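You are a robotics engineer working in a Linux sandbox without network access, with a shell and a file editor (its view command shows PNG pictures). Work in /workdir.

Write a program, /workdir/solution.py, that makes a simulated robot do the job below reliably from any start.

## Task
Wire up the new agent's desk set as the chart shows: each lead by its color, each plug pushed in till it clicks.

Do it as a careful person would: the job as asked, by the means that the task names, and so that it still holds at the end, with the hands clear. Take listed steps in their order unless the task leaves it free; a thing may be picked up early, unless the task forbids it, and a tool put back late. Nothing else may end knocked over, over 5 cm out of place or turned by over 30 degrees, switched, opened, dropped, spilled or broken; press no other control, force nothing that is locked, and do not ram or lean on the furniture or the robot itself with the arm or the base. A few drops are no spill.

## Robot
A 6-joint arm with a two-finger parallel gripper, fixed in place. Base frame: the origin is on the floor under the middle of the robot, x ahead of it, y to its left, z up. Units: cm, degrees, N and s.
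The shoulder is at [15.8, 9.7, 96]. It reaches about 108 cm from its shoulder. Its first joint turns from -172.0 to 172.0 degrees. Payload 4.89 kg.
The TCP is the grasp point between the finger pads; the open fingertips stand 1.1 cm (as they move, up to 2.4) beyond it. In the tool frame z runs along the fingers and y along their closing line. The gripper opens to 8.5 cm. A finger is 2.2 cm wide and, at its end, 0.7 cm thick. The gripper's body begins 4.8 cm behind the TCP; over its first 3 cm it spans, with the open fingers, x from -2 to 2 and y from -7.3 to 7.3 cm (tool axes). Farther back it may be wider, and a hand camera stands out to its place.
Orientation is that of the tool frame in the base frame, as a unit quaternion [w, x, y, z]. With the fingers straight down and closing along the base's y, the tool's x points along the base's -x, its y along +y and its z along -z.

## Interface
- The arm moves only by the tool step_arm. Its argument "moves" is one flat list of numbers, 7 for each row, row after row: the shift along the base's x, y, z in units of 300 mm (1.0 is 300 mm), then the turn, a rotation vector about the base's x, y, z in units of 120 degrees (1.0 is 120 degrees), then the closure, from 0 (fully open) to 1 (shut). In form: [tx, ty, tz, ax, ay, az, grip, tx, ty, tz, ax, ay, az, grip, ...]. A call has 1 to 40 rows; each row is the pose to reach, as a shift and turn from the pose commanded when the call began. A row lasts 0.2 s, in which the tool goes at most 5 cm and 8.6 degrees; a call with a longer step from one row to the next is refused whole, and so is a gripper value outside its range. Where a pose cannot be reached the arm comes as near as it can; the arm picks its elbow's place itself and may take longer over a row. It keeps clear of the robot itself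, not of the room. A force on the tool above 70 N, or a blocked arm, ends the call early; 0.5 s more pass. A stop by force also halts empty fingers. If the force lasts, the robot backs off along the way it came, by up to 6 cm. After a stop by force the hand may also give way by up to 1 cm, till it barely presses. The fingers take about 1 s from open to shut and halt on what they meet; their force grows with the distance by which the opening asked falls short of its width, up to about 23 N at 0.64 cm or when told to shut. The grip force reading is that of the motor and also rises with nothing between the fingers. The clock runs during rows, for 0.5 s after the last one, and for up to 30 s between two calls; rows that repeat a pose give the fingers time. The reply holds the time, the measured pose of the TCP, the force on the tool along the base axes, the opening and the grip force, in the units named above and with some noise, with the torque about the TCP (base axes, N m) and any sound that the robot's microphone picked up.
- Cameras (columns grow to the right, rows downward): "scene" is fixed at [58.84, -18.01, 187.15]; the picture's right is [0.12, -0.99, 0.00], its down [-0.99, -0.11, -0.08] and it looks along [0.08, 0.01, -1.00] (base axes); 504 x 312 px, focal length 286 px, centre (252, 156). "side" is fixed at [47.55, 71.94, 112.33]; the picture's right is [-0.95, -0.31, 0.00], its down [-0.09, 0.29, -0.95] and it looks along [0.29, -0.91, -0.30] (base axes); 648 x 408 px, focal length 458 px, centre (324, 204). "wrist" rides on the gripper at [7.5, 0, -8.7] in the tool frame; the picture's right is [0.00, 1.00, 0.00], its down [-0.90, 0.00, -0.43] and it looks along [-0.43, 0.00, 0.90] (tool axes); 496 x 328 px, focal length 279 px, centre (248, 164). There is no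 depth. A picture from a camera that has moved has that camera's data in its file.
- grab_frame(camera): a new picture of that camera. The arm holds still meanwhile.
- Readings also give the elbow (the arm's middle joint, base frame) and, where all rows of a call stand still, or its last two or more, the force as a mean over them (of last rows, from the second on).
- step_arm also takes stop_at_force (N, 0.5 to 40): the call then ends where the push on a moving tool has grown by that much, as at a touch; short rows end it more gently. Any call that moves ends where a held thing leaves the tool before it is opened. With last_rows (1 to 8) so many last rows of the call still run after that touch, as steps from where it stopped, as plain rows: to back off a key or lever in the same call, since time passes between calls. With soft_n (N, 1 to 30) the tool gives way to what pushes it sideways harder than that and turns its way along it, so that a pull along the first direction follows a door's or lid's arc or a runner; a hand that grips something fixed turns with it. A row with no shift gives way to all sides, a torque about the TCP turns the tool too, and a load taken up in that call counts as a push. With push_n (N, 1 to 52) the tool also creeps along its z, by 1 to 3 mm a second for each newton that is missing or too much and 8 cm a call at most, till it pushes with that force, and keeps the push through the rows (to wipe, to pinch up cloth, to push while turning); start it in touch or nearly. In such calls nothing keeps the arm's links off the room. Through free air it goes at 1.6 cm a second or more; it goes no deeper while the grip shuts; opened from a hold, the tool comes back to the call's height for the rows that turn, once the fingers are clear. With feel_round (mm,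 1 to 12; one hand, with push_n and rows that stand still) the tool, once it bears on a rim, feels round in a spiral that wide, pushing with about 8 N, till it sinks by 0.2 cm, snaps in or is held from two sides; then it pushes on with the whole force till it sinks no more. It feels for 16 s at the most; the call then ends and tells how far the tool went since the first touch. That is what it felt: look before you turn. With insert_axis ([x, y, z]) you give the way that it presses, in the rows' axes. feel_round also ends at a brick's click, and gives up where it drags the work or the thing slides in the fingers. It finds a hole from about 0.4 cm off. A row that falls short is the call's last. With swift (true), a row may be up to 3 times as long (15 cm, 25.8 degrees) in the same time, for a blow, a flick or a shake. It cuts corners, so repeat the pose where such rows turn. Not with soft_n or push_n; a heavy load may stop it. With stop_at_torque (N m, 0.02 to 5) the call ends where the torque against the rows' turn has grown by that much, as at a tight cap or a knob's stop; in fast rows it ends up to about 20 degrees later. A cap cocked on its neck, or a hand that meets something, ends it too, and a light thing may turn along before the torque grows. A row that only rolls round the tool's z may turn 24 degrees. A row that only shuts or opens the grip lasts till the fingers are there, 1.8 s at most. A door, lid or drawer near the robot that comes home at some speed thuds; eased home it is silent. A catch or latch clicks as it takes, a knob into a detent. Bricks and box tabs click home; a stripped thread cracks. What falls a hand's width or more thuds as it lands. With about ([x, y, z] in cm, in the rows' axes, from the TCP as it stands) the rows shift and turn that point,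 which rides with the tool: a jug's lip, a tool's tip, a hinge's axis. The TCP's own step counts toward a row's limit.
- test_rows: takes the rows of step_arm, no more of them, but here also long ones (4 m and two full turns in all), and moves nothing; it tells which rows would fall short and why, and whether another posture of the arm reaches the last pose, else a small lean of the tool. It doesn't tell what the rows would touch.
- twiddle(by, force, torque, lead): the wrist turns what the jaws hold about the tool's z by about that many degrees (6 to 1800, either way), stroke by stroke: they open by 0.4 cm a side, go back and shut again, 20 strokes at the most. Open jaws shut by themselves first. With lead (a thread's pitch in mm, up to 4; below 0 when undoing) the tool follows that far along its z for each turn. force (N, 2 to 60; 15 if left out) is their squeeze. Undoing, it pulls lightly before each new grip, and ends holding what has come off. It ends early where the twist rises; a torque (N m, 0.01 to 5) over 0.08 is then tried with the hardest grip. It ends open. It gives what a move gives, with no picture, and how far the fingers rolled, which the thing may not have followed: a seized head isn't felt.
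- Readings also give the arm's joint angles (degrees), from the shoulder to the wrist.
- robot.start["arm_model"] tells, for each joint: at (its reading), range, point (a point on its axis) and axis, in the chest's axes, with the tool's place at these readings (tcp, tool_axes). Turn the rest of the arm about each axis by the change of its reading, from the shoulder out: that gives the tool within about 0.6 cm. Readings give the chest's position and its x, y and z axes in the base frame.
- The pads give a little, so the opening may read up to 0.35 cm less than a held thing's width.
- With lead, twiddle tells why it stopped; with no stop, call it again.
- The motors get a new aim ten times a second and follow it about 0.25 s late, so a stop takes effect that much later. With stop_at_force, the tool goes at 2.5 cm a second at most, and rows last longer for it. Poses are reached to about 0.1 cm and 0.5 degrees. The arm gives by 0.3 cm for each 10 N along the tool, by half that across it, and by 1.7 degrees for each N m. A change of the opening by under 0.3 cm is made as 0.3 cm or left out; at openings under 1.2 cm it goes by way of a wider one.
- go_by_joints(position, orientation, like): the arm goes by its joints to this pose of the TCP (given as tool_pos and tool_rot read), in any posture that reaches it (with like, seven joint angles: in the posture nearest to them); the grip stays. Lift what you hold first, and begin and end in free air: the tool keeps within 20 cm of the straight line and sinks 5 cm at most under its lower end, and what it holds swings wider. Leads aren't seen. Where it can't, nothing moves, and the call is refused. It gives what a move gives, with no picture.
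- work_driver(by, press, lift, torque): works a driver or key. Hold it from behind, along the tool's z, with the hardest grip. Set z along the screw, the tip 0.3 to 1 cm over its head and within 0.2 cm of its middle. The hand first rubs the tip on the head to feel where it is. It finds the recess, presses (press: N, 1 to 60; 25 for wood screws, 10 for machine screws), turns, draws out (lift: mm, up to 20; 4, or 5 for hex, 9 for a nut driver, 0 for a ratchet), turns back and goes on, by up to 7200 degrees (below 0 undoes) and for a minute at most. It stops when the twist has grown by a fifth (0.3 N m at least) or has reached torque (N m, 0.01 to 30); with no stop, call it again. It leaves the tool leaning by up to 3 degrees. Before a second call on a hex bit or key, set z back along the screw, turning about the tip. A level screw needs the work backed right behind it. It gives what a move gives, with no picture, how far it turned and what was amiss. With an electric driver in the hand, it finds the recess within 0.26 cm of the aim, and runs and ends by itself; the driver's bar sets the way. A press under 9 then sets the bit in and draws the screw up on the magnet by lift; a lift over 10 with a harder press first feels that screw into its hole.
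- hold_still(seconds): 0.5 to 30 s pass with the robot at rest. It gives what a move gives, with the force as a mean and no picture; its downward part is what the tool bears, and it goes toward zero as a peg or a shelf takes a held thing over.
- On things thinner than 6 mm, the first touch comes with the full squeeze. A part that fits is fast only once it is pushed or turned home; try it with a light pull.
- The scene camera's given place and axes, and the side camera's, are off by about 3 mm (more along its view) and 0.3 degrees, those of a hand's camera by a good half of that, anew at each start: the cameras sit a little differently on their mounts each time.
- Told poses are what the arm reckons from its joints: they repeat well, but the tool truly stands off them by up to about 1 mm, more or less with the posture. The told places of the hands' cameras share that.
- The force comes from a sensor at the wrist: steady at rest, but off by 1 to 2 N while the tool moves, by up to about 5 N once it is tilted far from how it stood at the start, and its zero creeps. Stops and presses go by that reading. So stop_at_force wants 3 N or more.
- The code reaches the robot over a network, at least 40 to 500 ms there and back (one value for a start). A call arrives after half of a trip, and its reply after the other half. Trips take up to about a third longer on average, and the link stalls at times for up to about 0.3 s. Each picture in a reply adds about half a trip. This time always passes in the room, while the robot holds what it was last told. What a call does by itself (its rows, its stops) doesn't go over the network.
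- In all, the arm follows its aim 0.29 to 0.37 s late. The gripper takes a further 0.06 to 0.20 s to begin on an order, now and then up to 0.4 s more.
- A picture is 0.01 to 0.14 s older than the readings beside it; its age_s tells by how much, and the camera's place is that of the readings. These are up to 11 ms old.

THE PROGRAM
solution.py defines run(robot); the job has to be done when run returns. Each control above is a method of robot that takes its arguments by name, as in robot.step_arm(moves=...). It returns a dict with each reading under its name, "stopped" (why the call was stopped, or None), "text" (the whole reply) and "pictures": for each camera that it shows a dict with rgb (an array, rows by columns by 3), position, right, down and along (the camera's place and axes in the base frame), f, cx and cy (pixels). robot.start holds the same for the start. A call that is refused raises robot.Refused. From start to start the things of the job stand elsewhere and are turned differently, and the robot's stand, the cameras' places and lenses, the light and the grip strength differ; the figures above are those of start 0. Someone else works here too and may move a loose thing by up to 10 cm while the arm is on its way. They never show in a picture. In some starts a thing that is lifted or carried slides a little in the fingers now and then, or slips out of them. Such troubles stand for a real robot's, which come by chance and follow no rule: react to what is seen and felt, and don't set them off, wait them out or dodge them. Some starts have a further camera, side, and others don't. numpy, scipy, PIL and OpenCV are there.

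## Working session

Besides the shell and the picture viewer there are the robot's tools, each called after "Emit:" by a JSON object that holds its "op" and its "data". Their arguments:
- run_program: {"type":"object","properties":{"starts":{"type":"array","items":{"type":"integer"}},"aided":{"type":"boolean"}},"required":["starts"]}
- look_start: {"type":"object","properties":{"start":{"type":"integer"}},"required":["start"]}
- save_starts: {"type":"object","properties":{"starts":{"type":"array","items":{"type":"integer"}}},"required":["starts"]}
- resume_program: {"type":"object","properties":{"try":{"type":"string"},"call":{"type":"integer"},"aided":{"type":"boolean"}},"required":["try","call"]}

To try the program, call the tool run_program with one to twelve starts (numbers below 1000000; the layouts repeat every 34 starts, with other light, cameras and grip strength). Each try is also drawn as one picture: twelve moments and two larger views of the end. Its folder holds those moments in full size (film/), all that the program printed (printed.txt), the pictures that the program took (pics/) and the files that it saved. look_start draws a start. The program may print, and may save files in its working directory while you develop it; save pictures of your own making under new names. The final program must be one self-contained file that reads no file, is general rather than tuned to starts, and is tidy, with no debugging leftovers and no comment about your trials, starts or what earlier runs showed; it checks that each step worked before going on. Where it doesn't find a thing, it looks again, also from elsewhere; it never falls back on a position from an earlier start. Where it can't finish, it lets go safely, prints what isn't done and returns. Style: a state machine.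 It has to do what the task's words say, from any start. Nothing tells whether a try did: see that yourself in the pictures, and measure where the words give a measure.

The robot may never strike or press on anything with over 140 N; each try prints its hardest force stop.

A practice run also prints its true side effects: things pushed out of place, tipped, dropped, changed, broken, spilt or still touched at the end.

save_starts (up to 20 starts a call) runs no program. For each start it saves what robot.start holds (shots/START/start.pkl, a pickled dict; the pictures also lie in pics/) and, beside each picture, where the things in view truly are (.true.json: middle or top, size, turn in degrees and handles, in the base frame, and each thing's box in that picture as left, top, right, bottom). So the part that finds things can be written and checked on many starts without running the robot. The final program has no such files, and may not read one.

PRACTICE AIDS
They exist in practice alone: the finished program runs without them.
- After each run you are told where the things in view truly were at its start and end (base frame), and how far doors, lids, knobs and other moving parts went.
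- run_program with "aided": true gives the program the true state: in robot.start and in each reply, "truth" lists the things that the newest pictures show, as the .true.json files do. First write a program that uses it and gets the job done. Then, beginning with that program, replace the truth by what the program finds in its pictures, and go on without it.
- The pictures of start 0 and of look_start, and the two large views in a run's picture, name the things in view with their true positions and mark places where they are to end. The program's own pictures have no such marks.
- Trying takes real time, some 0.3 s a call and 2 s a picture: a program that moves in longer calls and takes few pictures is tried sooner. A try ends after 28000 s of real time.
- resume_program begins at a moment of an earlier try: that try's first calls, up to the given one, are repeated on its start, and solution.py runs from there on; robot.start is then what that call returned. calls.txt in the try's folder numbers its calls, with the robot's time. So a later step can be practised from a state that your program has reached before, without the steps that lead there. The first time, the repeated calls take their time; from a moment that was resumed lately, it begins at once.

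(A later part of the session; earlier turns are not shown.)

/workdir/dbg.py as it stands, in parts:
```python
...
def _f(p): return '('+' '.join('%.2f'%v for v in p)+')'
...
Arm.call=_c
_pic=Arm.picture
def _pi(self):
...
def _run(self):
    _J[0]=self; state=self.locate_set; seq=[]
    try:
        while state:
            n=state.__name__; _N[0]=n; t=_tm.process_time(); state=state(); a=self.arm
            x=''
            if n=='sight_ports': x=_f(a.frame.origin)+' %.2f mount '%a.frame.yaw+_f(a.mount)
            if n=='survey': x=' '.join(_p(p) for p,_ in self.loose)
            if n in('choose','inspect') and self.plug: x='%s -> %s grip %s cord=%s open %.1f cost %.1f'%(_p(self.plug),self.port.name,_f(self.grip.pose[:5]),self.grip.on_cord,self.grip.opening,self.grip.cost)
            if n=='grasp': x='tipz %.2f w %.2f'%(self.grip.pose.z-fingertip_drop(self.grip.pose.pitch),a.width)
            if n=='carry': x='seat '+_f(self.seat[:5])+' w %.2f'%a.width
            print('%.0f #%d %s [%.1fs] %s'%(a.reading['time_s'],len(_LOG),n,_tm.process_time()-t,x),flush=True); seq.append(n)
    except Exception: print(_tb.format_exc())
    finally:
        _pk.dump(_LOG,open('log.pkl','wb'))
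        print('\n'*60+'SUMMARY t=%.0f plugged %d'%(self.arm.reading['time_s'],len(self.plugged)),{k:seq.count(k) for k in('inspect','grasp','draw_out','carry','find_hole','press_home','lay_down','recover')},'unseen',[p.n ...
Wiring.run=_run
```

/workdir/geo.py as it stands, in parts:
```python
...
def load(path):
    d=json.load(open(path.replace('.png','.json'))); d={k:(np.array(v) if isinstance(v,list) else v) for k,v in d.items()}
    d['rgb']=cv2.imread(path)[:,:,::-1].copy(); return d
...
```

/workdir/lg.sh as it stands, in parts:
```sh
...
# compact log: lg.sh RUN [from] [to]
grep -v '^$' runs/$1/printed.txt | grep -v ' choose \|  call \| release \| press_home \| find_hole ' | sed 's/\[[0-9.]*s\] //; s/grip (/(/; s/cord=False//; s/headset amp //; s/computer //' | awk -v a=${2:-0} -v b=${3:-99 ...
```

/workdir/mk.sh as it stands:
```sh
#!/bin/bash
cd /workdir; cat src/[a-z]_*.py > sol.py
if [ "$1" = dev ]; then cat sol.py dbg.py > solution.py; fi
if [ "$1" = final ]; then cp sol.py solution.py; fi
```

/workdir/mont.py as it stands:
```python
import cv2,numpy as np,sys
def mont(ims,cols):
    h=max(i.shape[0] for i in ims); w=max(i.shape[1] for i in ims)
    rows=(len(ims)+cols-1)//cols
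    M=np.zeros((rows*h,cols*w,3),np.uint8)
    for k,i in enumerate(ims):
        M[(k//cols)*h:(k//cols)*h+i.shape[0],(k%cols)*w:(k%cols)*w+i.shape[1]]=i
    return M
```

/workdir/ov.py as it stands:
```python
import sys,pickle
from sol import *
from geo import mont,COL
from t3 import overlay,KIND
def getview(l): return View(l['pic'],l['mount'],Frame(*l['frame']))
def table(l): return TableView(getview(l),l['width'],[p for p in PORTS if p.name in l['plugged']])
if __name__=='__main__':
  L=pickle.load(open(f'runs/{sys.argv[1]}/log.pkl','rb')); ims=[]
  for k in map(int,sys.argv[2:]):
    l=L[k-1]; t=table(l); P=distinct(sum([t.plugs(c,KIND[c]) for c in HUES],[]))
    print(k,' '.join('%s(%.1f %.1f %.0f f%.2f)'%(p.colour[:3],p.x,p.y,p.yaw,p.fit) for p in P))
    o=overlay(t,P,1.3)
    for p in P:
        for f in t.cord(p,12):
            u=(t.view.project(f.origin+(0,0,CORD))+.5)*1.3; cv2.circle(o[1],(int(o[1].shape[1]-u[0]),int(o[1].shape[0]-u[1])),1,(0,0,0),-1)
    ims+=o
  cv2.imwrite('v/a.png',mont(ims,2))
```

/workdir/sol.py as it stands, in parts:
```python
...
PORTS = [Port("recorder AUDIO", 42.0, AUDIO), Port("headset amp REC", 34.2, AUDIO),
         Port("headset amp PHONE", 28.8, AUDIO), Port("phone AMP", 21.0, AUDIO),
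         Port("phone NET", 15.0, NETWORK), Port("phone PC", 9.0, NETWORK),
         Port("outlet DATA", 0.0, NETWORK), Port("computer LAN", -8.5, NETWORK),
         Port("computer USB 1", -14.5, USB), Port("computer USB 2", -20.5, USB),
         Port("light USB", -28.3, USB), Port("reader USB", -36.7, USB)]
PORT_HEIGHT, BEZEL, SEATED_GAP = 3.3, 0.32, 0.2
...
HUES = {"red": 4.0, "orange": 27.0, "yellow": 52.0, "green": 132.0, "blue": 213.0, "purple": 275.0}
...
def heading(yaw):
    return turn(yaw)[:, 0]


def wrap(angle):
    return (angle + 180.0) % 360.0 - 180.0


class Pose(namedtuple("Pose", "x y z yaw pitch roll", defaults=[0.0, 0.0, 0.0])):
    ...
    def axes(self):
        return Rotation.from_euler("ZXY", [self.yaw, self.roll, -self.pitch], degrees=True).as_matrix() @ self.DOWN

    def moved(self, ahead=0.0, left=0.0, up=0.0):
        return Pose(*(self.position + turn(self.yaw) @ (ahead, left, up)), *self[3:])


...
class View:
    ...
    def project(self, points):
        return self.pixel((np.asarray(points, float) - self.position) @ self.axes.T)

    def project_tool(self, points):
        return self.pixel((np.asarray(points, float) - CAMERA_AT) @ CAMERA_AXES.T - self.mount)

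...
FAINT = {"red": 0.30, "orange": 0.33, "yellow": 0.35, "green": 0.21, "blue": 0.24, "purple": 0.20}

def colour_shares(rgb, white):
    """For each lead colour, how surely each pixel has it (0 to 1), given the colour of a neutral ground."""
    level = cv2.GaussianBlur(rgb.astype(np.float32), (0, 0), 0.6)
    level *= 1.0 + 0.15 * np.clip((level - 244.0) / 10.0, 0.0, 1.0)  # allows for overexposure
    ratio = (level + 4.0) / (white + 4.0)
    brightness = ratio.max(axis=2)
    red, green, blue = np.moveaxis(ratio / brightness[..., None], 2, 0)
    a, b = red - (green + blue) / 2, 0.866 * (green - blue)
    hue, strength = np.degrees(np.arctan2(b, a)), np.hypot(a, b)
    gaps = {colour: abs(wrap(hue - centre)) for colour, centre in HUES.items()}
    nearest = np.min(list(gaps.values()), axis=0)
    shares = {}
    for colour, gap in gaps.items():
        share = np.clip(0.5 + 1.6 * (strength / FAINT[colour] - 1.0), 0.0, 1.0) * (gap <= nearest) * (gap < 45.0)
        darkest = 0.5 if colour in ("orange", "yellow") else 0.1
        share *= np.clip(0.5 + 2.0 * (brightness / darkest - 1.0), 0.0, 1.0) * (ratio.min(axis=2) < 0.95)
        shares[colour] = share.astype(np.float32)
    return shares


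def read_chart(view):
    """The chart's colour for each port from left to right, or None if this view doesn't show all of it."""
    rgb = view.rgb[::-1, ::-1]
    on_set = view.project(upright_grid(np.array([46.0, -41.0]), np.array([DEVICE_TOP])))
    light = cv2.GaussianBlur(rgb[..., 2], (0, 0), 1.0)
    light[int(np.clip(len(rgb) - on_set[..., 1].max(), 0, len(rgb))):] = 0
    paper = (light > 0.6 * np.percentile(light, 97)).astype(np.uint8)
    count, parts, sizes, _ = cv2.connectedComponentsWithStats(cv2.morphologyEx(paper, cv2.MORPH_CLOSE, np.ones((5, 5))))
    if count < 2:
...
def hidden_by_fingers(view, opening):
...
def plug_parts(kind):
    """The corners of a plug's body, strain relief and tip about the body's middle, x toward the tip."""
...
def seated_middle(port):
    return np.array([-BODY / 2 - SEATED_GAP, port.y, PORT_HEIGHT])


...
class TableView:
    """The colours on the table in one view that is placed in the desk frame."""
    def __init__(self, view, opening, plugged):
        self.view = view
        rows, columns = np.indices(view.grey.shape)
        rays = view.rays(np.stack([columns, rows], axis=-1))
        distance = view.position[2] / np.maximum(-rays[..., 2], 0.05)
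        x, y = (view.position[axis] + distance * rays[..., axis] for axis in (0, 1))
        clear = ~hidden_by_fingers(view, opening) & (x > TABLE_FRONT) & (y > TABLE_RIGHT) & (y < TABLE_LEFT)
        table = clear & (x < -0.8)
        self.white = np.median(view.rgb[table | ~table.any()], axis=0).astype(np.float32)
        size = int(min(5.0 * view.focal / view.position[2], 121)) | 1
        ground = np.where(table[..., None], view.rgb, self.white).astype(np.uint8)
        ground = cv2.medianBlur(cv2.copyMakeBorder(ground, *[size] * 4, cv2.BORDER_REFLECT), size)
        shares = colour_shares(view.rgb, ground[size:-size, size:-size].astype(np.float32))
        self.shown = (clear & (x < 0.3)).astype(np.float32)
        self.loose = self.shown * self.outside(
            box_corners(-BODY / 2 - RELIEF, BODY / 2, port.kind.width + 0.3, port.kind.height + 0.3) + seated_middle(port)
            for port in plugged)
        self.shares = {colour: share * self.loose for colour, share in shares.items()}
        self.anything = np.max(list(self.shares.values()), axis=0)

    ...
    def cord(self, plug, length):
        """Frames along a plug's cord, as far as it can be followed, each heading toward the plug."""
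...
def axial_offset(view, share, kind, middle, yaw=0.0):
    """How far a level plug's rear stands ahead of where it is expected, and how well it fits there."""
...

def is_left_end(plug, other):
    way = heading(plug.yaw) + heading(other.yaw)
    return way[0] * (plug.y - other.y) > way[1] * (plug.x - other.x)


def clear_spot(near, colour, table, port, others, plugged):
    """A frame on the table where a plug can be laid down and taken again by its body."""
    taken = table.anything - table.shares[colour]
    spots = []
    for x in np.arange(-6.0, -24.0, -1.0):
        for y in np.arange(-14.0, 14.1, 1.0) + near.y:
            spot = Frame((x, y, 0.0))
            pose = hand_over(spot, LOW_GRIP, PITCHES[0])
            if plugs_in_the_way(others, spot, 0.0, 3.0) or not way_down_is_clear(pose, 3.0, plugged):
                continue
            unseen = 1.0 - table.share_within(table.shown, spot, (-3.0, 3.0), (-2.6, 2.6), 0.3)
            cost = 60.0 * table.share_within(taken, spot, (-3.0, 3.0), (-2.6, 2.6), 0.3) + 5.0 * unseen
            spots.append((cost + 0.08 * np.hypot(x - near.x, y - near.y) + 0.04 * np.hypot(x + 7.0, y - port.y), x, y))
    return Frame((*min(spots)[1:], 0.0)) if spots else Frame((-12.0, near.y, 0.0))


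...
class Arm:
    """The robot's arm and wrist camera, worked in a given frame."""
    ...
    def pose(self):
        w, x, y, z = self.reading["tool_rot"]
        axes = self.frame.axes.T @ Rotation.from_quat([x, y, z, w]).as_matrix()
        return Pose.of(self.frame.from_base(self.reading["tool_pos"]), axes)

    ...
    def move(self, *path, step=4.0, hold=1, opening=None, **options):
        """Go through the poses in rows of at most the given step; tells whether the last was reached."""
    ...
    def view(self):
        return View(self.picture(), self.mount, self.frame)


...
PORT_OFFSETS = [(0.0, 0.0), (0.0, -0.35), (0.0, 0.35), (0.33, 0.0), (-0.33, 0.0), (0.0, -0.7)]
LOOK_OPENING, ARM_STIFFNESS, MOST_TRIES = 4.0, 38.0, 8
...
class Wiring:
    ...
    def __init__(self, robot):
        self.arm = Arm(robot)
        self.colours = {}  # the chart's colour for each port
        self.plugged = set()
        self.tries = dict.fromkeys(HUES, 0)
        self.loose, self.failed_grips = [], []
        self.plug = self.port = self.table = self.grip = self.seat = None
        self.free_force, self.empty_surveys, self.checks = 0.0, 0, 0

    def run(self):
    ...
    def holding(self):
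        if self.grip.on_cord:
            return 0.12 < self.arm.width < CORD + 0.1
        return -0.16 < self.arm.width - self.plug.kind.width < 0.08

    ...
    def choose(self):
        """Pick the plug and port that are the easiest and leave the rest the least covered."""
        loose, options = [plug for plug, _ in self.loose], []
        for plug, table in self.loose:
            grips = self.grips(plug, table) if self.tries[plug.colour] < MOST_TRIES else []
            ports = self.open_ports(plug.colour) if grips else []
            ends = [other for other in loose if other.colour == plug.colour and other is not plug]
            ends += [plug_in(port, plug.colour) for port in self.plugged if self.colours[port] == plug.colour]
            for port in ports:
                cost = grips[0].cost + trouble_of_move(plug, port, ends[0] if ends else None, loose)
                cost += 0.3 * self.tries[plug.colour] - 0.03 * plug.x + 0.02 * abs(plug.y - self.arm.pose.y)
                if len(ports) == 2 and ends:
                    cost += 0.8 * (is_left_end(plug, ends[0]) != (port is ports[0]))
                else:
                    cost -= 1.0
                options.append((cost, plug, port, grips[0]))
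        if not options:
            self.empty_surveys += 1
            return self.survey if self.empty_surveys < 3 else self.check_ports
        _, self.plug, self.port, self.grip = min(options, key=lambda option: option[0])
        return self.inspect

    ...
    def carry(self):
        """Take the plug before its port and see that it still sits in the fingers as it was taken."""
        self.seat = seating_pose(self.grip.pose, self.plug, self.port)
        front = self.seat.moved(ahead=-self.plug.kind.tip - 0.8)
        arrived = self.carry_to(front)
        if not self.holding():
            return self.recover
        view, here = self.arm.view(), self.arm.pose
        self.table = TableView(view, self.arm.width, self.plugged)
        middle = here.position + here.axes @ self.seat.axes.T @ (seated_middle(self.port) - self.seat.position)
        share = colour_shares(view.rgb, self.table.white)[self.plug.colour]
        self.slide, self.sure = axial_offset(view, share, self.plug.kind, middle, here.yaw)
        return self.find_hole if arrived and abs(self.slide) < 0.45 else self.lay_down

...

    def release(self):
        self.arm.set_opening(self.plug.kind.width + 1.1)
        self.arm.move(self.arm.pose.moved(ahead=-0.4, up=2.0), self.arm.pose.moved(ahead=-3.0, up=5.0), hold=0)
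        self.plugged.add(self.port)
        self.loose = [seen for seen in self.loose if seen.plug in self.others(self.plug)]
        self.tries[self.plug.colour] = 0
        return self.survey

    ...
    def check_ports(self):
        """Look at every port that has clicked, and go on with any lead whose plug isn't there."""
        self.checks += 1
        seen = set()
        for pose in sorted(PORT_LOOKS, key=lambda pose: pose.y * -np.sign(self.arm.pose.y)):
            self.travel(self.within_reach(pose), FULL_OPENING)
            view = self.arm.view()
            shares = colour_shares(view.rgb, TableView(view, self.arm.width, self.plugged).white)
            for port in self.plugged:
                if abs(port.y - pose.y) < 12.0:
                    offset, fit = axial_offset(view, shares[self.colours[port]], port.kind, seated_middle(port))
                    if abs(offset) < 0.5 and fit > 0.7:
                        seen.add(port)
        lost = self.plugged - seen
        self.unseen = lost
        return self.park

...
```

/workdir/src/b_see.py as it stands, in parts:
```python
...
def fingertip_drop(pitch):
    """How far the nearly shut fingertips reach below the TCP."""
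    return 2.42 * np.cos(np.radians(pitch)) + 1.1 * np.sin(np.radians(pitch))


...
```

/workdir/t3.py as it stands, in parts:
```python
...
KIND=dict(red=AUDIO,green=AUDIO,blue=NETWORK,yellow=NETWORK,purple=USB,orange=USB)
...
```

View /workdir/v/a.png

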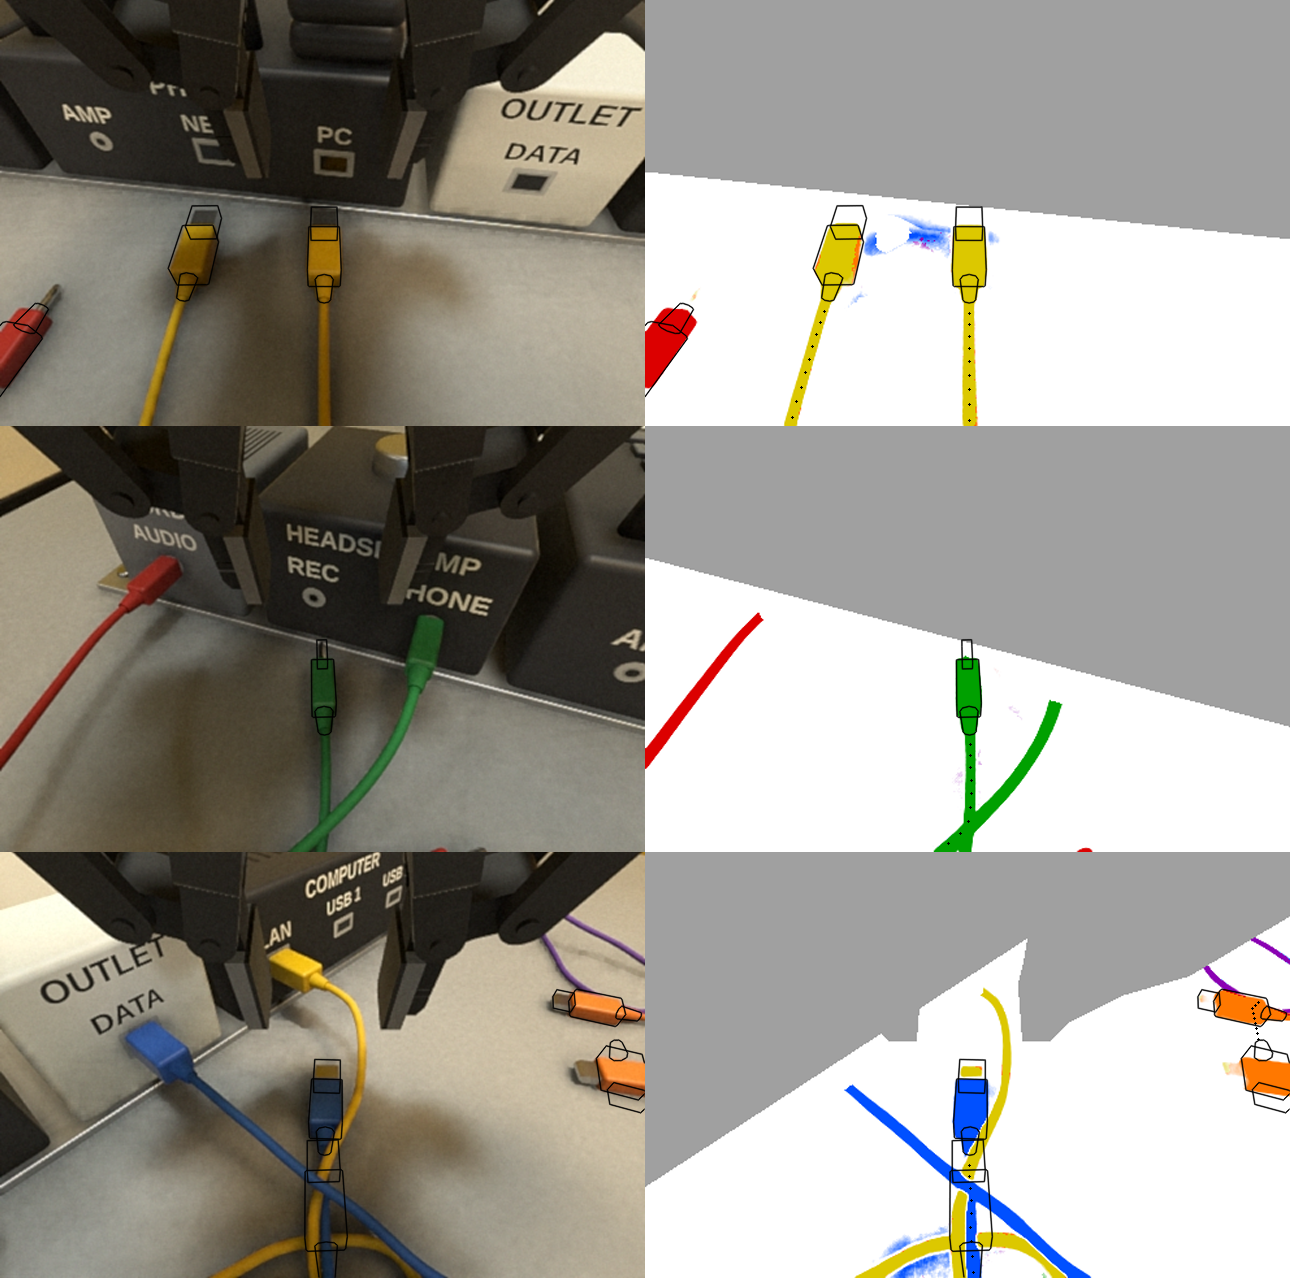

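```bash
cd /workdir && python - <<'E'
s=open('src/b_see.py').read()
a=s.index('def colour_shares'); b=s.index('def read_chart')
s=s[:a]+'''def tints(rgb, white):
    """Each pixel's hue, strength of colour and channels, measured against the colour of a neutral ground."""
    level = cv2.GaussianBlur(rgb.astype(np.float32), (0, 0), 0.6)
    level *= 1.0 + 0.15 * np.clip((level - 244.0) / 10.0, 0.0, 1.0)  # allows for overexposure
    ratio = (level + 4.0) / (white + 4.0)
    red, green, blue = np.moveaxis(ratio / ratio.max(axis=2, keepdims=True), 2, 0)
    a, b = red - (green + blue) / 2, 0.866 * (green - blue)
    return np.degrees(np.arctan2(b, a)), np.hypot(a, b), ratio


def exceeds(values, limit):
    """A soft test: 0 well below the limit, 1 well above it."""
    return np.clip(0.5 + 1.7 * (values / limit - 1.0), 0.0, 1.0).astype(np.float32)


def colour_shares(rgb, white):
    """For each lead colour, how surely each pixel has it (0 to 1)."""
    hue, strength, ratio = tints(rgb, white)
    gaps = {colour: abs(wrap(hue - centre)) for colour, centre in HUES.items()}
    nearest = np.minimum(np.min(list(gaps.values()), axis=0), 45.0)
    return {colour: exceeds(strength, FAINT[colour]) * (gap <= nearest) * (ratio.min(axis=2) < 0.95)
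            * exceeds(ratio.max(axis=2), 0.5 if colour in ("orange", "yellow") else 0.1)
            for colour, gap in gaps.items()}


def shaded_share(rgb, white, colour):
    """How surely each pixel has a colour, in deep shade too; a like colour may be taken for it."""
    hue, strength, _ = tints(rgb, white)
    return exceeds(strength, 1.4 * FAINT[colour]) * (abs(wrap(hue - HUES[colour])) < 28.0)


'''+s[b:]
s=s.replace('''        self.shares = {colour: share * self.loose for colour, share in shares.items()}
''','''        coloured = exceeds(tints(view.rgb, self.white)[1], 0.2)
        self.shares = {colour: np.minimum(share, coloured) * self.loose for colour, share in shares.items()}
''')
open('src/b_see.py','w').write(s)

s=open('src/e_job.py').read()
s=s.replace('''        share = colour_shares(view.rgb, self.table.white)[self.plug.colour]
''','''        share = shaded_share(view.rgb, self.table.white, self.plug.colour)
''')
s=s.replace('''            shares = colour_shares(view.rgb, TableView(view, self.arm.width, self.plugged).white)
''','''            white = TableView(view, self.arm.width, self.plugged).white
''').replace("axial_offset(view, shares[self.colours[port]], port.kind","axial_offset(view, shaded_share(view.rgb, white, self.colours[port]), port.kind")
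a=s.index('        return self.find_hole if arrived'); b=s.index('    def release(self):')
s=s[:a]+'''        if not arrived or abs(self.slide) > 0.7:
            return self.lay_down
        self.offsets = list(PORT_OFFSETS)
        return self.find_hole

    def find_hole(self):
        """Enter the port gently; where the tip meets the rim, draw back and try a little aside."""
        arm = self.arm
        touch = self.seat.moved(ahead=SEATED_GAP - self.plug.kind.tip)
        while self.offsets:
            start = touch.moved(-0.5 - max(self.slide, 0.0), *self.offsets.pop(0))
            for _ in range(2):
                if np.abs(arm.pose.position - start.position).max() > 0.09:
                    arm.move(start, stop_at_force=8.0)
            self.free_force = arm.force[0]
            arm.sounds.clear()
            went_in = arm.move(arm.pose._replace(x=touch.x + 0.7), step=0.13, hold=2, stop_at_force=13.0)
            if not self.holding():
                return self.recover
            if went_in or arm.sounds or arm.pose.x - touch.x > 0.2:
                return self.press_home
            arm.move(arm.pose._replace(x=start.x), hold=0)
        return self.lay_down

    def press_home(self):
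        """Push harder by steps till the plug clicks; without a click, draw it out again."""
        arm = self.arm
        for force in (17.0, 22.0, 27.0, 32.0):
            if arm.sounds or force > 17.0 and arm.pose.x < self.seat.x - 0.6:
                break
            more = max(force - (self.free_force - arm.force[0]), 3.0)
            way = max(self.seat.x - arm.pose.x, 0.0) + more / ARM_STIFFNESS
            arm.move(arm.pose.moved(ahead=way), step=0.13, hold=2, stop_at_force=more + 2.0)
        clicked = any("snap" in sound or "click" in sound for sound in arm.sounds)
        arm.move(arm.pose.moved(ahead=min(arm.force[0] - self.free_force, 0.0) / ARM_STIFFNESS), hold=0)
        if clicked:
            return self.release
        out = arm.pose._replace(x=self.seat.x - self.plug.kind.tip - 0.5)
        drawn_out = arm.move(out, step=0.15, stop_at_force=16.0)
        if not self.holding():
            return self.recover
        return self.find_hole if drawn_out else self.release

'''+s[b:]
s=s.replace('''                if len(ports) == 2 and ends:
                    cost += 0.8 * (is_left_end(plug, ends[0]) != (port is ports[0]))
                else:
                    cost -= 1.0
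''','''                if len(ports) == 2 and ends:
                    cost += crossing(plug, ends[0], port, port is ports[0])
                else:
                    cost -= 1.0
''')
s=s.replace("        self.free_force, self.empty_surveys, self.checks = 0.0, 0, 0\n","        self.offsets, self.slide, self.free_force = [], 0.0, 0.0\n        self.empty_surveys, self.checks = 0, 0\n")
open('src/e_job.py','w').write(s)

s=open('src/c_plan.py').read()
a=s.index('def is_left_end'); b=s.index('def clear_spot')
s=s[:a]+'''def crossing(plug, other_end, port, port_is_left):
    """The cost of taking a lead's first plug across its other end, which would twist the cord."""
    way = heading(plug.yaw) + heading(other_end.yaw)
    is_left = way[0] * (plug.y - other_end.y) > way[1] * (plug.x - other_end.x)
    lead = (port.y - other_end.y) * (1.0 if is_left else -1.0)
    return 7.0 * (is_left != port_is_left) + float(np.clip(1.5 * (4.0 - lead), 0.0, 9.0))


'''+s[b:]
open('src/c_plan.py','w').write(s)
E
./mk.sh dev; cat > t6.py <<'E'
import sys,pickle
from sol import *
from geo import mont
from ov import getview,table
from t3 import KIND
ims=[]
for r in sys.argv[1:]:
  L=pickle.load(open(f'runs/{r}/log.pkl','rb'))
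  for k,l in enumerate(L):
    if l['tag']=='carry':
        v=getview(l); c=l['plug'][-1]; sh=shaded_share(v.rgb,table(l).white,c)
        u=v.project_tool([0,0,2.4]).astype(int); sl=np.s_[u[1]-50:u[1]+50,u[0]-35:u[0]+35]
        im=np.hstack([(255*(v.rgb[sl]/255)**.7).astype(np.uint8)[::-1,::-1,::-1],np.repeat((255*sh[sl]).astype(np.uint8)[::-1,::-1,None],3,2)])
        im=cv2.resize(im,None,fx=1.7,fy=1.7); cv2.putText(im,str(k+1),(2,12),0,.45,(255,255,255)); ims.append(im)
cv2.imwrite('v/a.png',mont(ims,6))
E
python t6.py 007_start0
```

```text
(no output)
```

View /workdir/v/a.png

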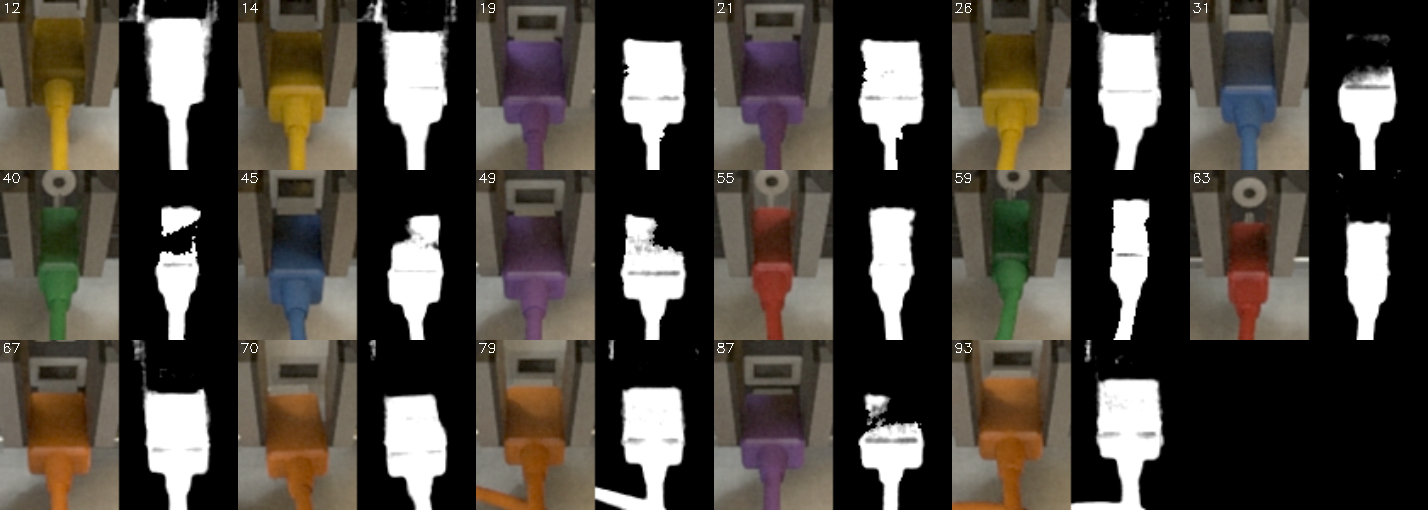

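```bash
cd /workdir && python - <<'E'
s=open('src/b_see.py').read()
s=s.replace('''    return exceeds(strength, 1.4 * FAINT[colour]) * (abs(wrap(hue - HUES[colour])) < 28.0)
''','''    strongly, within = (1.4, 28.0) if HUES[colour] < 90.0 else (1.1, 42.0)
    return exceeds(strength, strongly * FAINT[colour]) * (abs(wrap(hue - HUES[colour])) < within)
''')
open('src/b_see.py','w').write(s)
s=open('dbg.py').read()
s=s.replace("x='tipz %.2f w %.2f'%(self.grip.pose.z-fingertip_drop(self.grip.pose.pitch),a.width)","x='tipz %.2f w %.2f %s'%(self.grip.pose.z-fingertip_drop(self.grip.pose.pitch),a.width,'FAILED' if state.__name__=='survey' else '')")
s=s.replace("print('\\n'*60+'SUMMARY","print('\\n'.join([' '*100]*20)+'\\nSUMMARY")
s=s.replace("_pic=Arm.picture","""_so=Arm.set_opening
def _s(self,o):
    z=self.pose.z-fingertip_drop(self.pose.pitch); _so(self,o)
    if o==0 or _N[0]=='grasp': print('      fingers %.1f at z %.2f -> z %.2f w %.2f F %s'%(o,z,self.pose.z-fingertip_drop(self.pose.pitch),self.width,_f(self.force)))
Arm.set_opening=_s
_pic=Arm.picture""")
open('dbg.py','w').write(s)
E
./mk.sh dev
```

```text
(no output)
```

Emit:
{"op": "run_program", "data": {"starts": [0,1,8]}}

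```text
start 0: the program ran to its end; ended at 615 s after 339 calls; force stops 0; side effects: none; picture: runs/008_start0/film.png
truly, at the start (base frame, cm): red lead middle [66.0, 7.6, 74.3]; red plug middle [77.1, 10.7, 74.5], turned -89.0 degrees; red plug middle [77.2, 4.7, 74.5], turned -89.0 degrees; green lead middle [61.8, 23.3, 74.3]; green plug middle [73.3, 24.3, 74.5], turned -100.0 degrees; green plug middle [72.3, 18.4, 74.5], turned -100.0 degrees; blue lead middle [61.6, -22.4, 74.3]; blue plug middle [72.8, -19.5, 74.6], turned -90.0 degrees; blue plug middle [72.7, -25.5, 74.6], turned -90.0 degrees; yellow lead middle [71.7, -5.1, 74.3]; yellow plug middle [82.3, -0.6, 74.6], turned -82.0 degrees; yellow plug middle [83.1, -6.6, 74.6], turned -82.0 degrees; purple lead middle [68.5, -54.6, 74.3]; purple plug middle [79.2, -50.6, 74.5], turned -85.0 degrees; purple plug middle [79.7, -56.6, 74.5], turned -85.0 degrees; orange lead middle [60.6, -39.0, 74.3]
truly, at the end (base frame, cm): red lead middle [74.7, 20.4, 75.9]; red plug middle [85.4, 26.5, 77.3], turned -90.0 degrees; red plug middle [85.4, 18.7, 77.3], turned -90.0 degrees; green lead middle [77.4, 15.0, 76.2]; green plug middle [85.3, 13.3, 77.3], turned -90.0 degrees; green plug middle [85.3, 5.5, 77.3], turned -91.0 degrees; blue lead middle [74.8, -9.3, 75.8]; blue plug middle [85.3, -0.6, 77.3], turned -90.0 degrees; blue plug middle [85.3, -15.5, 77.3], turned -90.0 degrees; yellow lead middle [75.7, -12.2, 76.0]; yellow plug middle [85.3, -6.5, 77.2], turned -90.0 degrees; yellow plug middle [85.0, -23.9, 77.3], turned -96.0 degrees; purple lead middle [76.4, -41.8, 76.2]; purple plug middle [84.9, -30.4, 77.3], turned -80.0 degrees; purple plug middle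 [85.1, -43.9, 77.3], turned -89.0 degrees; orange lead middle [74.8, -44.0, 75.9]
0 -0.20 fit 0.91
      axial y=-14.5 0.05 fit 0.68
      axial y=-20.5 -0.20 fit 0.90
      axial y=-8.5 -0.25 fit 0.70
      axial y=-36.7 0.20 fit 0.92
      axial y=-20.5 0.00 fit 0.94
      axial y=-28.3 -0.05 fit 0.92
611 #66 check_ports [0.9s] 
All twelve plugs have clicked home.
615 #66 park [0.0s] 
                                                                                                    
                                                                                                    
                                                                                                    
                                                                                                    
                                                                                                    
                                                                                                    
                                                                                                    
                                                                                                    
                                                                                                    
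                                                                                                    
                                                                                                    
                                                                                                    
                                                                                                    
                                                                                                    
                                                                                                    
                                                                                                    
                                                                                                    
                                                                                                    
                                                                                                    
                                                                                                    
SUMMARY t=615 plugged 12 {'inspect': 13, 'grasp': 13, 'draw_out': 0, 'carry': 13, 'find_hole': 12, 'press_home': 12, 'lay_down': 0, 'recover': 1} unseen ['computer USB 1']

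start 1: the program ran to its end; ended at 908 s after 594 calls; force stops 0; side effects: none; picture: runs/008_start1/film.png
truly, at the start (base frame, cm): red lead middle [61.9, -6.4, 74.4]; red plug middle [73.1, -3.5, 74.6], turned -88.0 degrees; red plug middle [73.1, -9.4, 74.5], turned -91.0 degrees; green lead middle [62.0, -0.6, 74.4]; green plug middle [71.5, 6.1, 74.5], turned -70.0 degrees; green plug middle [73.6, 0.5, 74.5], turned -71.0 degrees; blue lead middle [49.0, -32.4, 74.4]; blue plug middle [58.4, -25.5, 74.6], turned -70.0 degrees; blue plug middle [60.5, -31.3, 74.8], turned -69.0 degrees; yellow lead middle [55.4, -22.3, 74.3]; yellow plug middle [63.4, -14.2, 74.6], turned -57.0 degrees; yellow plug middle [66.6, -19.2, 74.6], turned -57.0 degrees; purple lead middle [48.2, -62.0, 74.3]; purple plug middle [55.6, -53.4, 74.5], turned -56.0 degrees; purple plug middle [59.0, -58.4, 74.5], turned -56.0 degrees; orange lead middle [55.9, -34.3, 74.3]
truly, at the end (base frame, cm): red lead middle [64.2, 12.9, 75.8]; red plug middle [75.3, 16.5, 77.3], turned -90.0 degrees; red plug middle [74.7, 8.6, 77.3], turned -87.0 degrees; green lead middle [64.4, -0.5, 75.6]; green plug middle [75.3, 3.3, 77.3], turned -90.0 degrees; green plug middle [75.3, -4.5, 77.3], turned -90.0 degrees; blue lead middle [64.8, -17.6, 75.6]; blue plug middle [75.3, -10.5, 77.3], turned -90.0 degrees; blue plug middle [75.3, -25.5, 77.3], turned -90.0 degrees; yellow lead middle [61.0, -26.6, 76.6]; yellow plug middle [60.6, -18.7, 74.7], turned -142.0 degrees; yellow plug middle [75.3, -33.9, 77.3], turned -93.0 degrees; purple lead middle [64.7, -46.1, 75.8]; purple plug middle [75.1, -40.0, 77.3], turned -90.0 degrees; purple plug middle [75.1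, -53.8, 77.3], turned -90.0 degrees; orange lead middle [64.8, -54.1, 75.7]
xial y=-14.5 -0.10 fit 0.91
      axial y=-20.5 -0.15 fit 0.93
      axial y=-8.5 -0.10 fit 0.82
      axial y=-36.7 0.00 fit 0.92
      axial y=-20.5 -0.15 fit 0.93
      axial y=-28.3 -0.05 fit 0.92
905 #113 check_ports [0.9s] 
Not done: the yellow lead is not in the phone PC port.
908 #113 park [0.0s] 
                                                                                                    
                                                                                                    
                                                                                                    
                                                                                                    
                                                                                                    
                                                                                                    
                                                                                                    
                                                                                                    
                                                                                                    
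                                                                                                    
                                                                                                    
                                                                                                    
                                                                                                    
                                                                                                    
                                                                                                    
                                                                                                    
                                                                                                    
                                                                                                    
                                                                                                    
                                                                                                    
SUMMARY t=908 plugged 11 {'inspect': 28, 'grasp': 24, 'draw_out': 4, 'carry': 13, 'find_hole': 11, 'press_home': 11, 'lay_down': 6, 'recover': 0} unseen ['headset amp REC']

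start 8: the program ran to its end; ended at 1093 s after 658 calls; force stops 0; side effects: none; picture: runs/008_start8/film.png
truly, at the start (base frame, cm): red lead middle [50.4, -10.1, 74.3]; red plug middle [61.5, -13.5, 74.5], turned -122.0 degrees; red plug middle [58.4, -18.6, 74.5], turned -122.0 degrees; green lead middle [53.1, 6.3, 74.3]; green plug middle [64.6, 8.1, 74.5], turned -96.0 degrees; green plug middle [64.0, 2.2, 74.5], turned -96.0 degrees; blue lead middle [54.4, -31.6, 74.4]; blue plug middle [65.4, -35.1, 74.6], turned -124.0 degrees; blue plug middle [62.2, -40.2, 74.6], turned -123.0 degrees; yellow lead middle [55.3, -23.7, 74.3]; yellow plug middle [67.1, -22.3, 74.6], turned -95.0 degrees; yellow plug middle [65.5, -27.7, 74.6], turned -97.0 degrees; purple lead middle [57.3, -67.4, 74.3]; purple plug middle [68.4, -65.2, 74.5], turned -94.0 degrees; purple plug middle [68.0, -71.2, 74.5], turned -94.0 degrees; orange lead middle [52.9, -44.4, 74.3]
truly, at the end (base frame, cm): red lead middle [59.7, 0.4, 75.9]; red plug middle [70.4, 6.5, 77.3], turned -90.0 degrees; red plug middle [70.3, -1.3, 77.3], turned -90.0 degrees; green lead middle [62.3, -5.0, 76.2]; green plug middle [70.3, -6.7, 77.3], turned -90.0 degrees; green plug middle [70.3, -14.5, 77.3], turned -90.0 degrees; blue lead middle [59.9, -29.2, 75.8]; blue plug middle [70.3, -20.6, 77.3], turned -90.0 degrees; blue plug middle [70.3, -35.5, 77.3], turned -90.0 degrees; yellow lead middle [60.6, -32.9, 75.8]; yellow plug middle [70.3, -26.5, 77.3], turned -90.0 degrees; yellow plug middle [70.3, -44.0, 77.3], turned -91.0 degrees; purple lead middle [63.4, -69.7, 75.3]; purple plug middle [69.9, -64.1, 77.2], turned -80.0 degrees; purple plug middle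 [66.3, -60.0, 74.8], turned -53.0 degrees; orange lead middle [59.2, -62.5, 75.3]
l y=15.0 -0.05 fit 0.95
      axial y=21.0 -0.15 fit 0.87
      axial y=28.8 -0.25 fit 0.94
      axial y=42.0 0.00 fit 0.92
      axial y=34.2 -0.10 fit 0.91
      axial y=28.8 -0.10 fit 0.94
1089 #84 check_ports [0.9s] 
All twelve plugs have clicked home.
1092 #84 park [0.0s] 
                                                                                                    
                                                                                                    
                                                                                                    
                                                                                                    
                                                                                                    
                                                                                                    
                                                                                                    
                                                                                                    
                                                                                                    
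                                                                                                    
                                                                                                    
                                                                                                    
                                                                                                    
                                                                                                    
                                                                                                    
                                                                                                    
                                                                                                    
                                                                                                    
                                                                                                    
                                                                                                    
SUMMARY t=1092 plugged 12 {'inspect': 20, 'grasp': 20, 'draw_out': 1, 'carry': 17, 'find_hole': 37, 'press_home': 32, 'lay_down': 6, 'recover': 0} unseen ['computer USB 1', 'light USB', 'reader USB']
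```

```bash
cd /workdir && sed -i "s/print('\\\\n'.join(\[' '\*100\]\*20)+'\\\\nSUMMARY/print(' '*1900+'\\\\nSUMMARY/" dbg.py; grep -n SUMMARY dbg.py | cut -c1-80; grep -v '^ *$' runs/008_start0/printed.txt | grep -v ' choose \| survey \| find_hole \| press_home \| release \| 8.0  $' | sed 's/\[[0-9.]*s\] //; s/grip (/(/; s/cord=False//; s/^ *//; s/the force on the tool changed.*aske//' | cut -c1-130
```

```text
43:        print(' '*1900+'\nSUMMARY t=%.0f plugged %d'%(self.arm.reading['time_
2 #1 locate_set 
8 #2 read_chart 
24 #7 sight_ports (86.59 -15.50 74.06) -0.04 mount (0.07 0.04 -0.07)
39 #11 inspect yel(-3.6 9.0 8 f0.93) -> computer LAN (-4.39 8.84 2.76 8.11 18.00)  open 2.7 cost 0.0
fingers 0.0 at z 0.06 -> z 0.08 w 1.52 F (-0.27 0.19 -0.40)
49 #11 grasp tipz 0.08 w 1.52 
axial y=-8.5 0.00 fit 0.95
61 #12 carry seat (-2.38 -8.50 5.42 0.00 18.22) w 1.52
call (-2.94 -8.53 5.38) F (-3.97 -0.24 -0.62) w 1.47 13.0  
call (-2.23 -8.53 5.38) F (-10.53 -0.61 1.22) w 1.47 15.830624538450996  snap
call (-2.24 -8.53 5.37) F (-4.80 -0.80 0.20) w 1.47 None  
91 #16 inspect yel(-4.6 13.8 48 f0.91) -> phone PC (-5.15 13.22 2.76 47.82 18.00)  open 2.7 cost 0.0
fingers 0.0 at z 0.12 -> z 0.13 w 1.52 F (-0.34 -0.11 0.48)
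101 #16 grasp tipz 0.13 w 1.52 
axial y=9.1 -0.05 fit 0.94
108 #17 carry seat (-2.34 9.00 5.47 0.00 18.30) w 1.52
call (-2.89 9.00 5.39) F (-3.09 -0.64 -2.08) w 1.52 13.0  
call (-2.18 9.00 5.40) F (-11.28 -1.14 -0.17) w 1.52 16.210327450510214  snap
call (-2.19 8.99 5.38) F (-2.20 0.20 -1.80) w 1.47 None  
138 #21 inspect pur(-7.3 -35.0 5 f0.93) -> computer USB 1 (-8.17 -35.10 2.76 5.48 18.00)  open 2.9 cost 0.0
fingers 0.0 at z 0.12 -> z 0.11 w 1.72 F (-0.49 0.38 -0.60)
148 #21 grasp tipz 0.11 w 1.72 
axial y=-14.5 0.10 fit 0.97
160 #22 carry seat (-2.31 -14.50 5.60 0.00 18.09) w 1.72
call (-2.75 -14.58 5.57) F (-10.58 1.27 -0.83) w 1.72 13.0  
call (-2.24 -14.57 5.57) F (-15.69 2.30 -0.98) w 1.67 9.019943354066545 stopped in row 7:  snap
call (-2.42 -14.56 5.55) F (6.50 0.70 -2.00) w 1.67 None  
191 #26 inspect pur(-7.0 -39.3 -58 f0.93) -> light USB (-7.47 -38.54 2.76 -57.88 18.00)  open 2.9 cost 0.0
fingers 0.0 at z 0.04 -> z 0.06 w 1.72 F (-0.85 0.68 -0.18)
200 #26 grasp tipz 0.06 w 1.72 
axial y=-28.2 -0.05 fit 0.97
210 #27 carry seat (-2.37 -28.30 5.55 0.00 17.97) w 1.67
call (-2.79 -28.34 5.50) F (-10.47 2.73 -1.92) w 1.67 13.0  
call (-2.26 -28.36 5.52) F (-13.20 3.36 -0.87) w 1.67 9.628636459837653  snap
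call (-2.28 -28.35 5.50) F (-4.70 1.00 -3.10) w 1.67 None  
238 #31 inspect ora(-14.9 -20.7 29 f0.90) -> reader USB (-15.63 -21.13 2.76 29.33 18.00)  open 2.9 cost 0.0
fingers 0.0 at z 0.09 -> z 0.10 w 1.67 F (0.10 1.15 -0.81)
247 #31 grasp tipz 0.10 w 1.67 
axial y=-36.7 0.10 fit 0.94
259 #32 carry seat (-2.33 -36.70 5.59 0.00 18.08) w 1.67
call (-2.74 -36.74 5.58) F (-11.78 2.32 -0.25) w 1.67 13.0  
call (-2.22 -36.74 5.57) F (-13.61 2.11 -1.00) w 1.67 8.618792654398186  snap
call (-2.24 -36.74 5.55) F (-4.60 0.20 -1.40) w 1.67 None  
288 #36 inspect ora(-17.3 -15.6 72 f0.92) -> computer USB 2 (-17.58 -16.41 3.14 71.83 18.00)  open 2.9 cost 1.6
fingers 0.0 at z 0.50 -> z 0.51 w 1.72 F (-0.52 0.57 0.14)
297 #36 grasp tipz 0.51 w 1.72 
axial y=-20.5 -0.05 fit 0.95
307 #37 carry seat (-2.32 -20.50 6.00 0.00 17.68) w 1.67
call (-2.70 -20.58 6.01) F (-9.67 3.14 0.13) w 1.67 13.0  
call (-2.16 -20.61 6.02) F (-13.08 2.42 2.84) w 1.72 10.028554679207641  snap
call (-2.18 -20.61 6.00) F (-3.90 1.70 -0.30) w 1.72 None  
330 #40 inspect gre(-14.5 33.9 -10 f0.92) -> phone AMP (-15.31 34.09 2.76 -9.67 18.00)  open 2.3 cost 0.0
fingers 0.0 at z 0.04 -> z 0.07 w 1.12 F (-0.77 1.09 -0.11)
339 #40 grasp tipz 0.07 w 1.12 
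axial y=21.0 0.00 fit 0.93
350 #41 carry seat (-2.31 21.00 5.51 0.00 17.86) w 1.12
call (-2.94 20.99 5.48) F (-4.19 0.10 -1.31) w 1.08 13.0  
call (-2.18 20.97 5.47) F (-12.48 -0.41 0.79) w 1.08 15.710743364807406  snap
call (-2.20 20.97 5.45) F (-2.60 0.80 -1.50) w 1.08 None  
374 #44 inspect gre(-12.7 39.4 58 f0.93) -> headset amp PHONE (-13.13 38.69 3.14 57.81 18.00)  open 2.3 cost 1.7
fingers 0.0 at z 0.52 -> z 0.52 w 1.08 F (-0.73 0.23 0.20)
383 #44 grasp tipz 0.52 w 1.08 
axial y=28.8 0.10 fit 0.92
392 #45 carry seat (-2.27 28.80 5.96 0.00 18.19) w 1.12
call (-2.96 28.77 5.94) F (-4.58 -0.63 -0.03) w 1.08 13.0  
call (-2.18 28.79 5.93) F (-11.25 -1.28 0.39) w 1.12 15.021062811931337  snap
call (-2.20 28.79 5.91) F (-4.10 -0.20 -0.80) w 1.12 None  
416 #48 inspect red(-9.6 26.2 1 f0.92) -> recorder AUDIO (-10.45 26.20 2.76 0.54 18.00)  open 2.3 cost 0.0
fingers 0.0 at z 0.08 -> z 0.07 w 1.12 F (-0.94 0.18 -0.33)
426 #48 grasp tipz 0.07 w 1.12 
axial y=41.9 0.05 fit 0.96
436 #49 carry seat (-2.35 42.00 5.51 0.00 17.94) w 1.08
call (-3.15 41.98 5.43) F (-6.90 -0.89 0.22) w 1.08 13.0  
call (-2.23 41.97 5.46) F (-13.30 -1.70 0.66) w 1.08 13.10147169303164  snap
call (-2.25 41.98 5.45) F (-5.10 -1.90 -1.30) w 1.08 None  
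461 #52 inspect red(-8.2 19.7 -45 f0.91) -> headset amp REC (-8.83 20.31 2.76 -45.13 18.00)  open 2.3 cost 0.0
fingers 0.0 at z 0.15 -> z 0.16 w 1.12 F (-1.06 1.05 -0.94)
470 #52 grasp tipz 0.16 w 1.12 
axial y=34.2 0.05 fit 0.95
480 #53 carry seat (-2.34 34.20 5.60 0.00 17.85) w 1.08
call (-2.96 34.15 5.54) F (-2.88 -0.21 -3.07) w 1.08 13.0  
call (-2.24 34.15 5.56) F (-12.46 -0.92 -1.29) w 1.08 17.62075026294952  snap
call (-2.25 34.14 5.55) F (-4.60 -0.20 -2.20) w 1.08 None  
500 #55 inspect blu(-14.0 -4.0 -0 f0.74) -> phone NET (-14.80 -3.95 3.14 -0.43 18.00)  open 2.7 cost 1.9
fingers 0.0 at z 0.53 -> z 0.92 w 1.47 F (0.29 0.28 5.12)
510 #55 grasp tipz 0.92 w 1.47 
call (-9.35 9.44 8.18) F (-1.00 0.70 -0.70) w 0.0 7.0 stopped in row 7:  
520 #55 carry seat (-2.26 15.00 6.26 0.00 18.19) w 0.00
523 #55 recover 
529 #57 inspect blu(-13.5 -9.6 -42 f0.92) -> outlet DATA (-14.16 -9.07 2.76 -41.79 18.00)  open 2.7 cost 0.0
fingers 0.0 at z 0.15 -> z 0.14 w 1.47 F (-0.85 1.87 -0.41)
539 #57 grasp tipz 0.14 w 1.47 
axial y=-0.0 0.00 fit 0.93
548 #58 carry seat (-2.32 0.00 5.48 0.00 18.06) w 1.47
call (-2.92 0.00 5.38) F (-4.76 0.22 -3.12) w 1.47 13.0  
call (-2.22 -0.02 5.43) F (-12.66 0.47 -2.19) w 1.47 15.440877081667335  snap
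call (-2.23 -0.02 5.42) F (-4.70 0.80 -3.60) w 1.47 None  
568 #60 inspect blu(-6.9 11.0 18 f0.93) -> phone NET (-7.68 10.71 3.14 18.02 18.00)  open 2.7 cost 2.6
fingers 0.0 at z 0.51 -> z 0.53 w 1.47 F (-1.09 0.81 0.92)
577 #60 grasp tipz 0.53 w 1.47 
axial y=15.1 -0.05 fit 0.96
583 #61 carry seat (-2.33 15.00 5.87 0.00 17.88) w 1.47
call (-2.86 14.96 5.83) F (-4.11 1.93 -1.00) w 1.47 13.0  
call (-2.16 14.95 5.84) F (-8.18 1.81 -0.74) w 1.47 16.189607271751917  snap
call (-2.17 14.95 5.83) F (-2.30 1.50 -1.90) w 1.47 None  
axial y=34.2 -0.05 fit 0.91
axial y=28.8 -0.10 fit 0.93
axial y=42.0 0.15 fit 0.93
axial y=28.8 -0.20 fit 0.93
axial y=15.0 -0.10 fit 0.92
axial y=21.0 -0.15 fit 0.88
axial y=15.0 0.00 fit 0.95
axial y=0.0 0.05 fit 0.91
axial y=9.0 -0.20 fit 0.91
axial y=-14.5 0.05 fit 0.68
axial y=-20.5 -0.20 fit 0.90
axial y=-8.5 -0.25 fit 0.70
axial y=-36.7 0.20 fit 0.92
axial y=-20.5 0.00 fit 0.94
axial y=-28.3 -0.05 fit 0.92
611 #66 check_ports 
All twelve plugs have clicked home.
615 #66 park 
SUMMARY t=615 plugged 12 {'inspect': 13, 'grasp': 13, 'draw_out': 0, 'carry': 13, 'find_hole': 12, 'press_home': 12, 'lay_down': 0
```

```bash
cd /workdir && cat > pp.py <<'E'
import sys,pickle
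from sol import *
from geo import mont
from ov import getview
L=pickle.load(open(f'runs/{sys.argv[1]}/log.pkl','rb')); ims=[]
for y in map(float,sys.argv[2:]):
  port=[p for p in PORTS if p.y==y][0]; row=[]
  for k,l in enumerate(L):
    if port.name not in l['plugged']: continue
    v=getview(l); c=seated_middle(port); d=(c-v.position)@v.axes[2]; u=v.project(c)
    if d<5 or not(20<u[0]<476 and 15<u[1]<313) or hidden_by_fingers(v,l['width'])[int(u[1]),int(u[0])]: continue
    z=20/(v.focal/d); M=np.array([[1/z,0,u[0]-70/z],[0,1/z,u[1]-80/z]])
    im=cv2.warpAffine(v.rgb[...,::-1].copy(),M,(140,140),flags=cv2.WARP_INVERSE_MAP|2); im=(255*(im/255)**.7).astype(np.uint8)
    px=(v.project(plug_parts(port.kind)[0]+c)-M[:,2])*z
    cv2.polylines(im,[cv2.convexHull(np.round(px*16).astype(np.int32))],True,(255,255,255),1,cv2.LINE_AA,4)
    im=im[::-1,::-1].copy(); cv2.putText(im,'%d %s'%(k+1,l['tag'][:4]),(2,12),0,.45,(0,255,255)); row.append(im)
  if len(row)>20: row=[row[int(i)] for i in np.linspace(0,len(row)-1,20)]
  ims+=row+[row[0]*0]*(-len(row)%10)
cv2.imwrite('v/a.png',mont(ims,10))
E
python pp.py 008_start0 -8.5 -14.5 0
```

```text
(no output)
```

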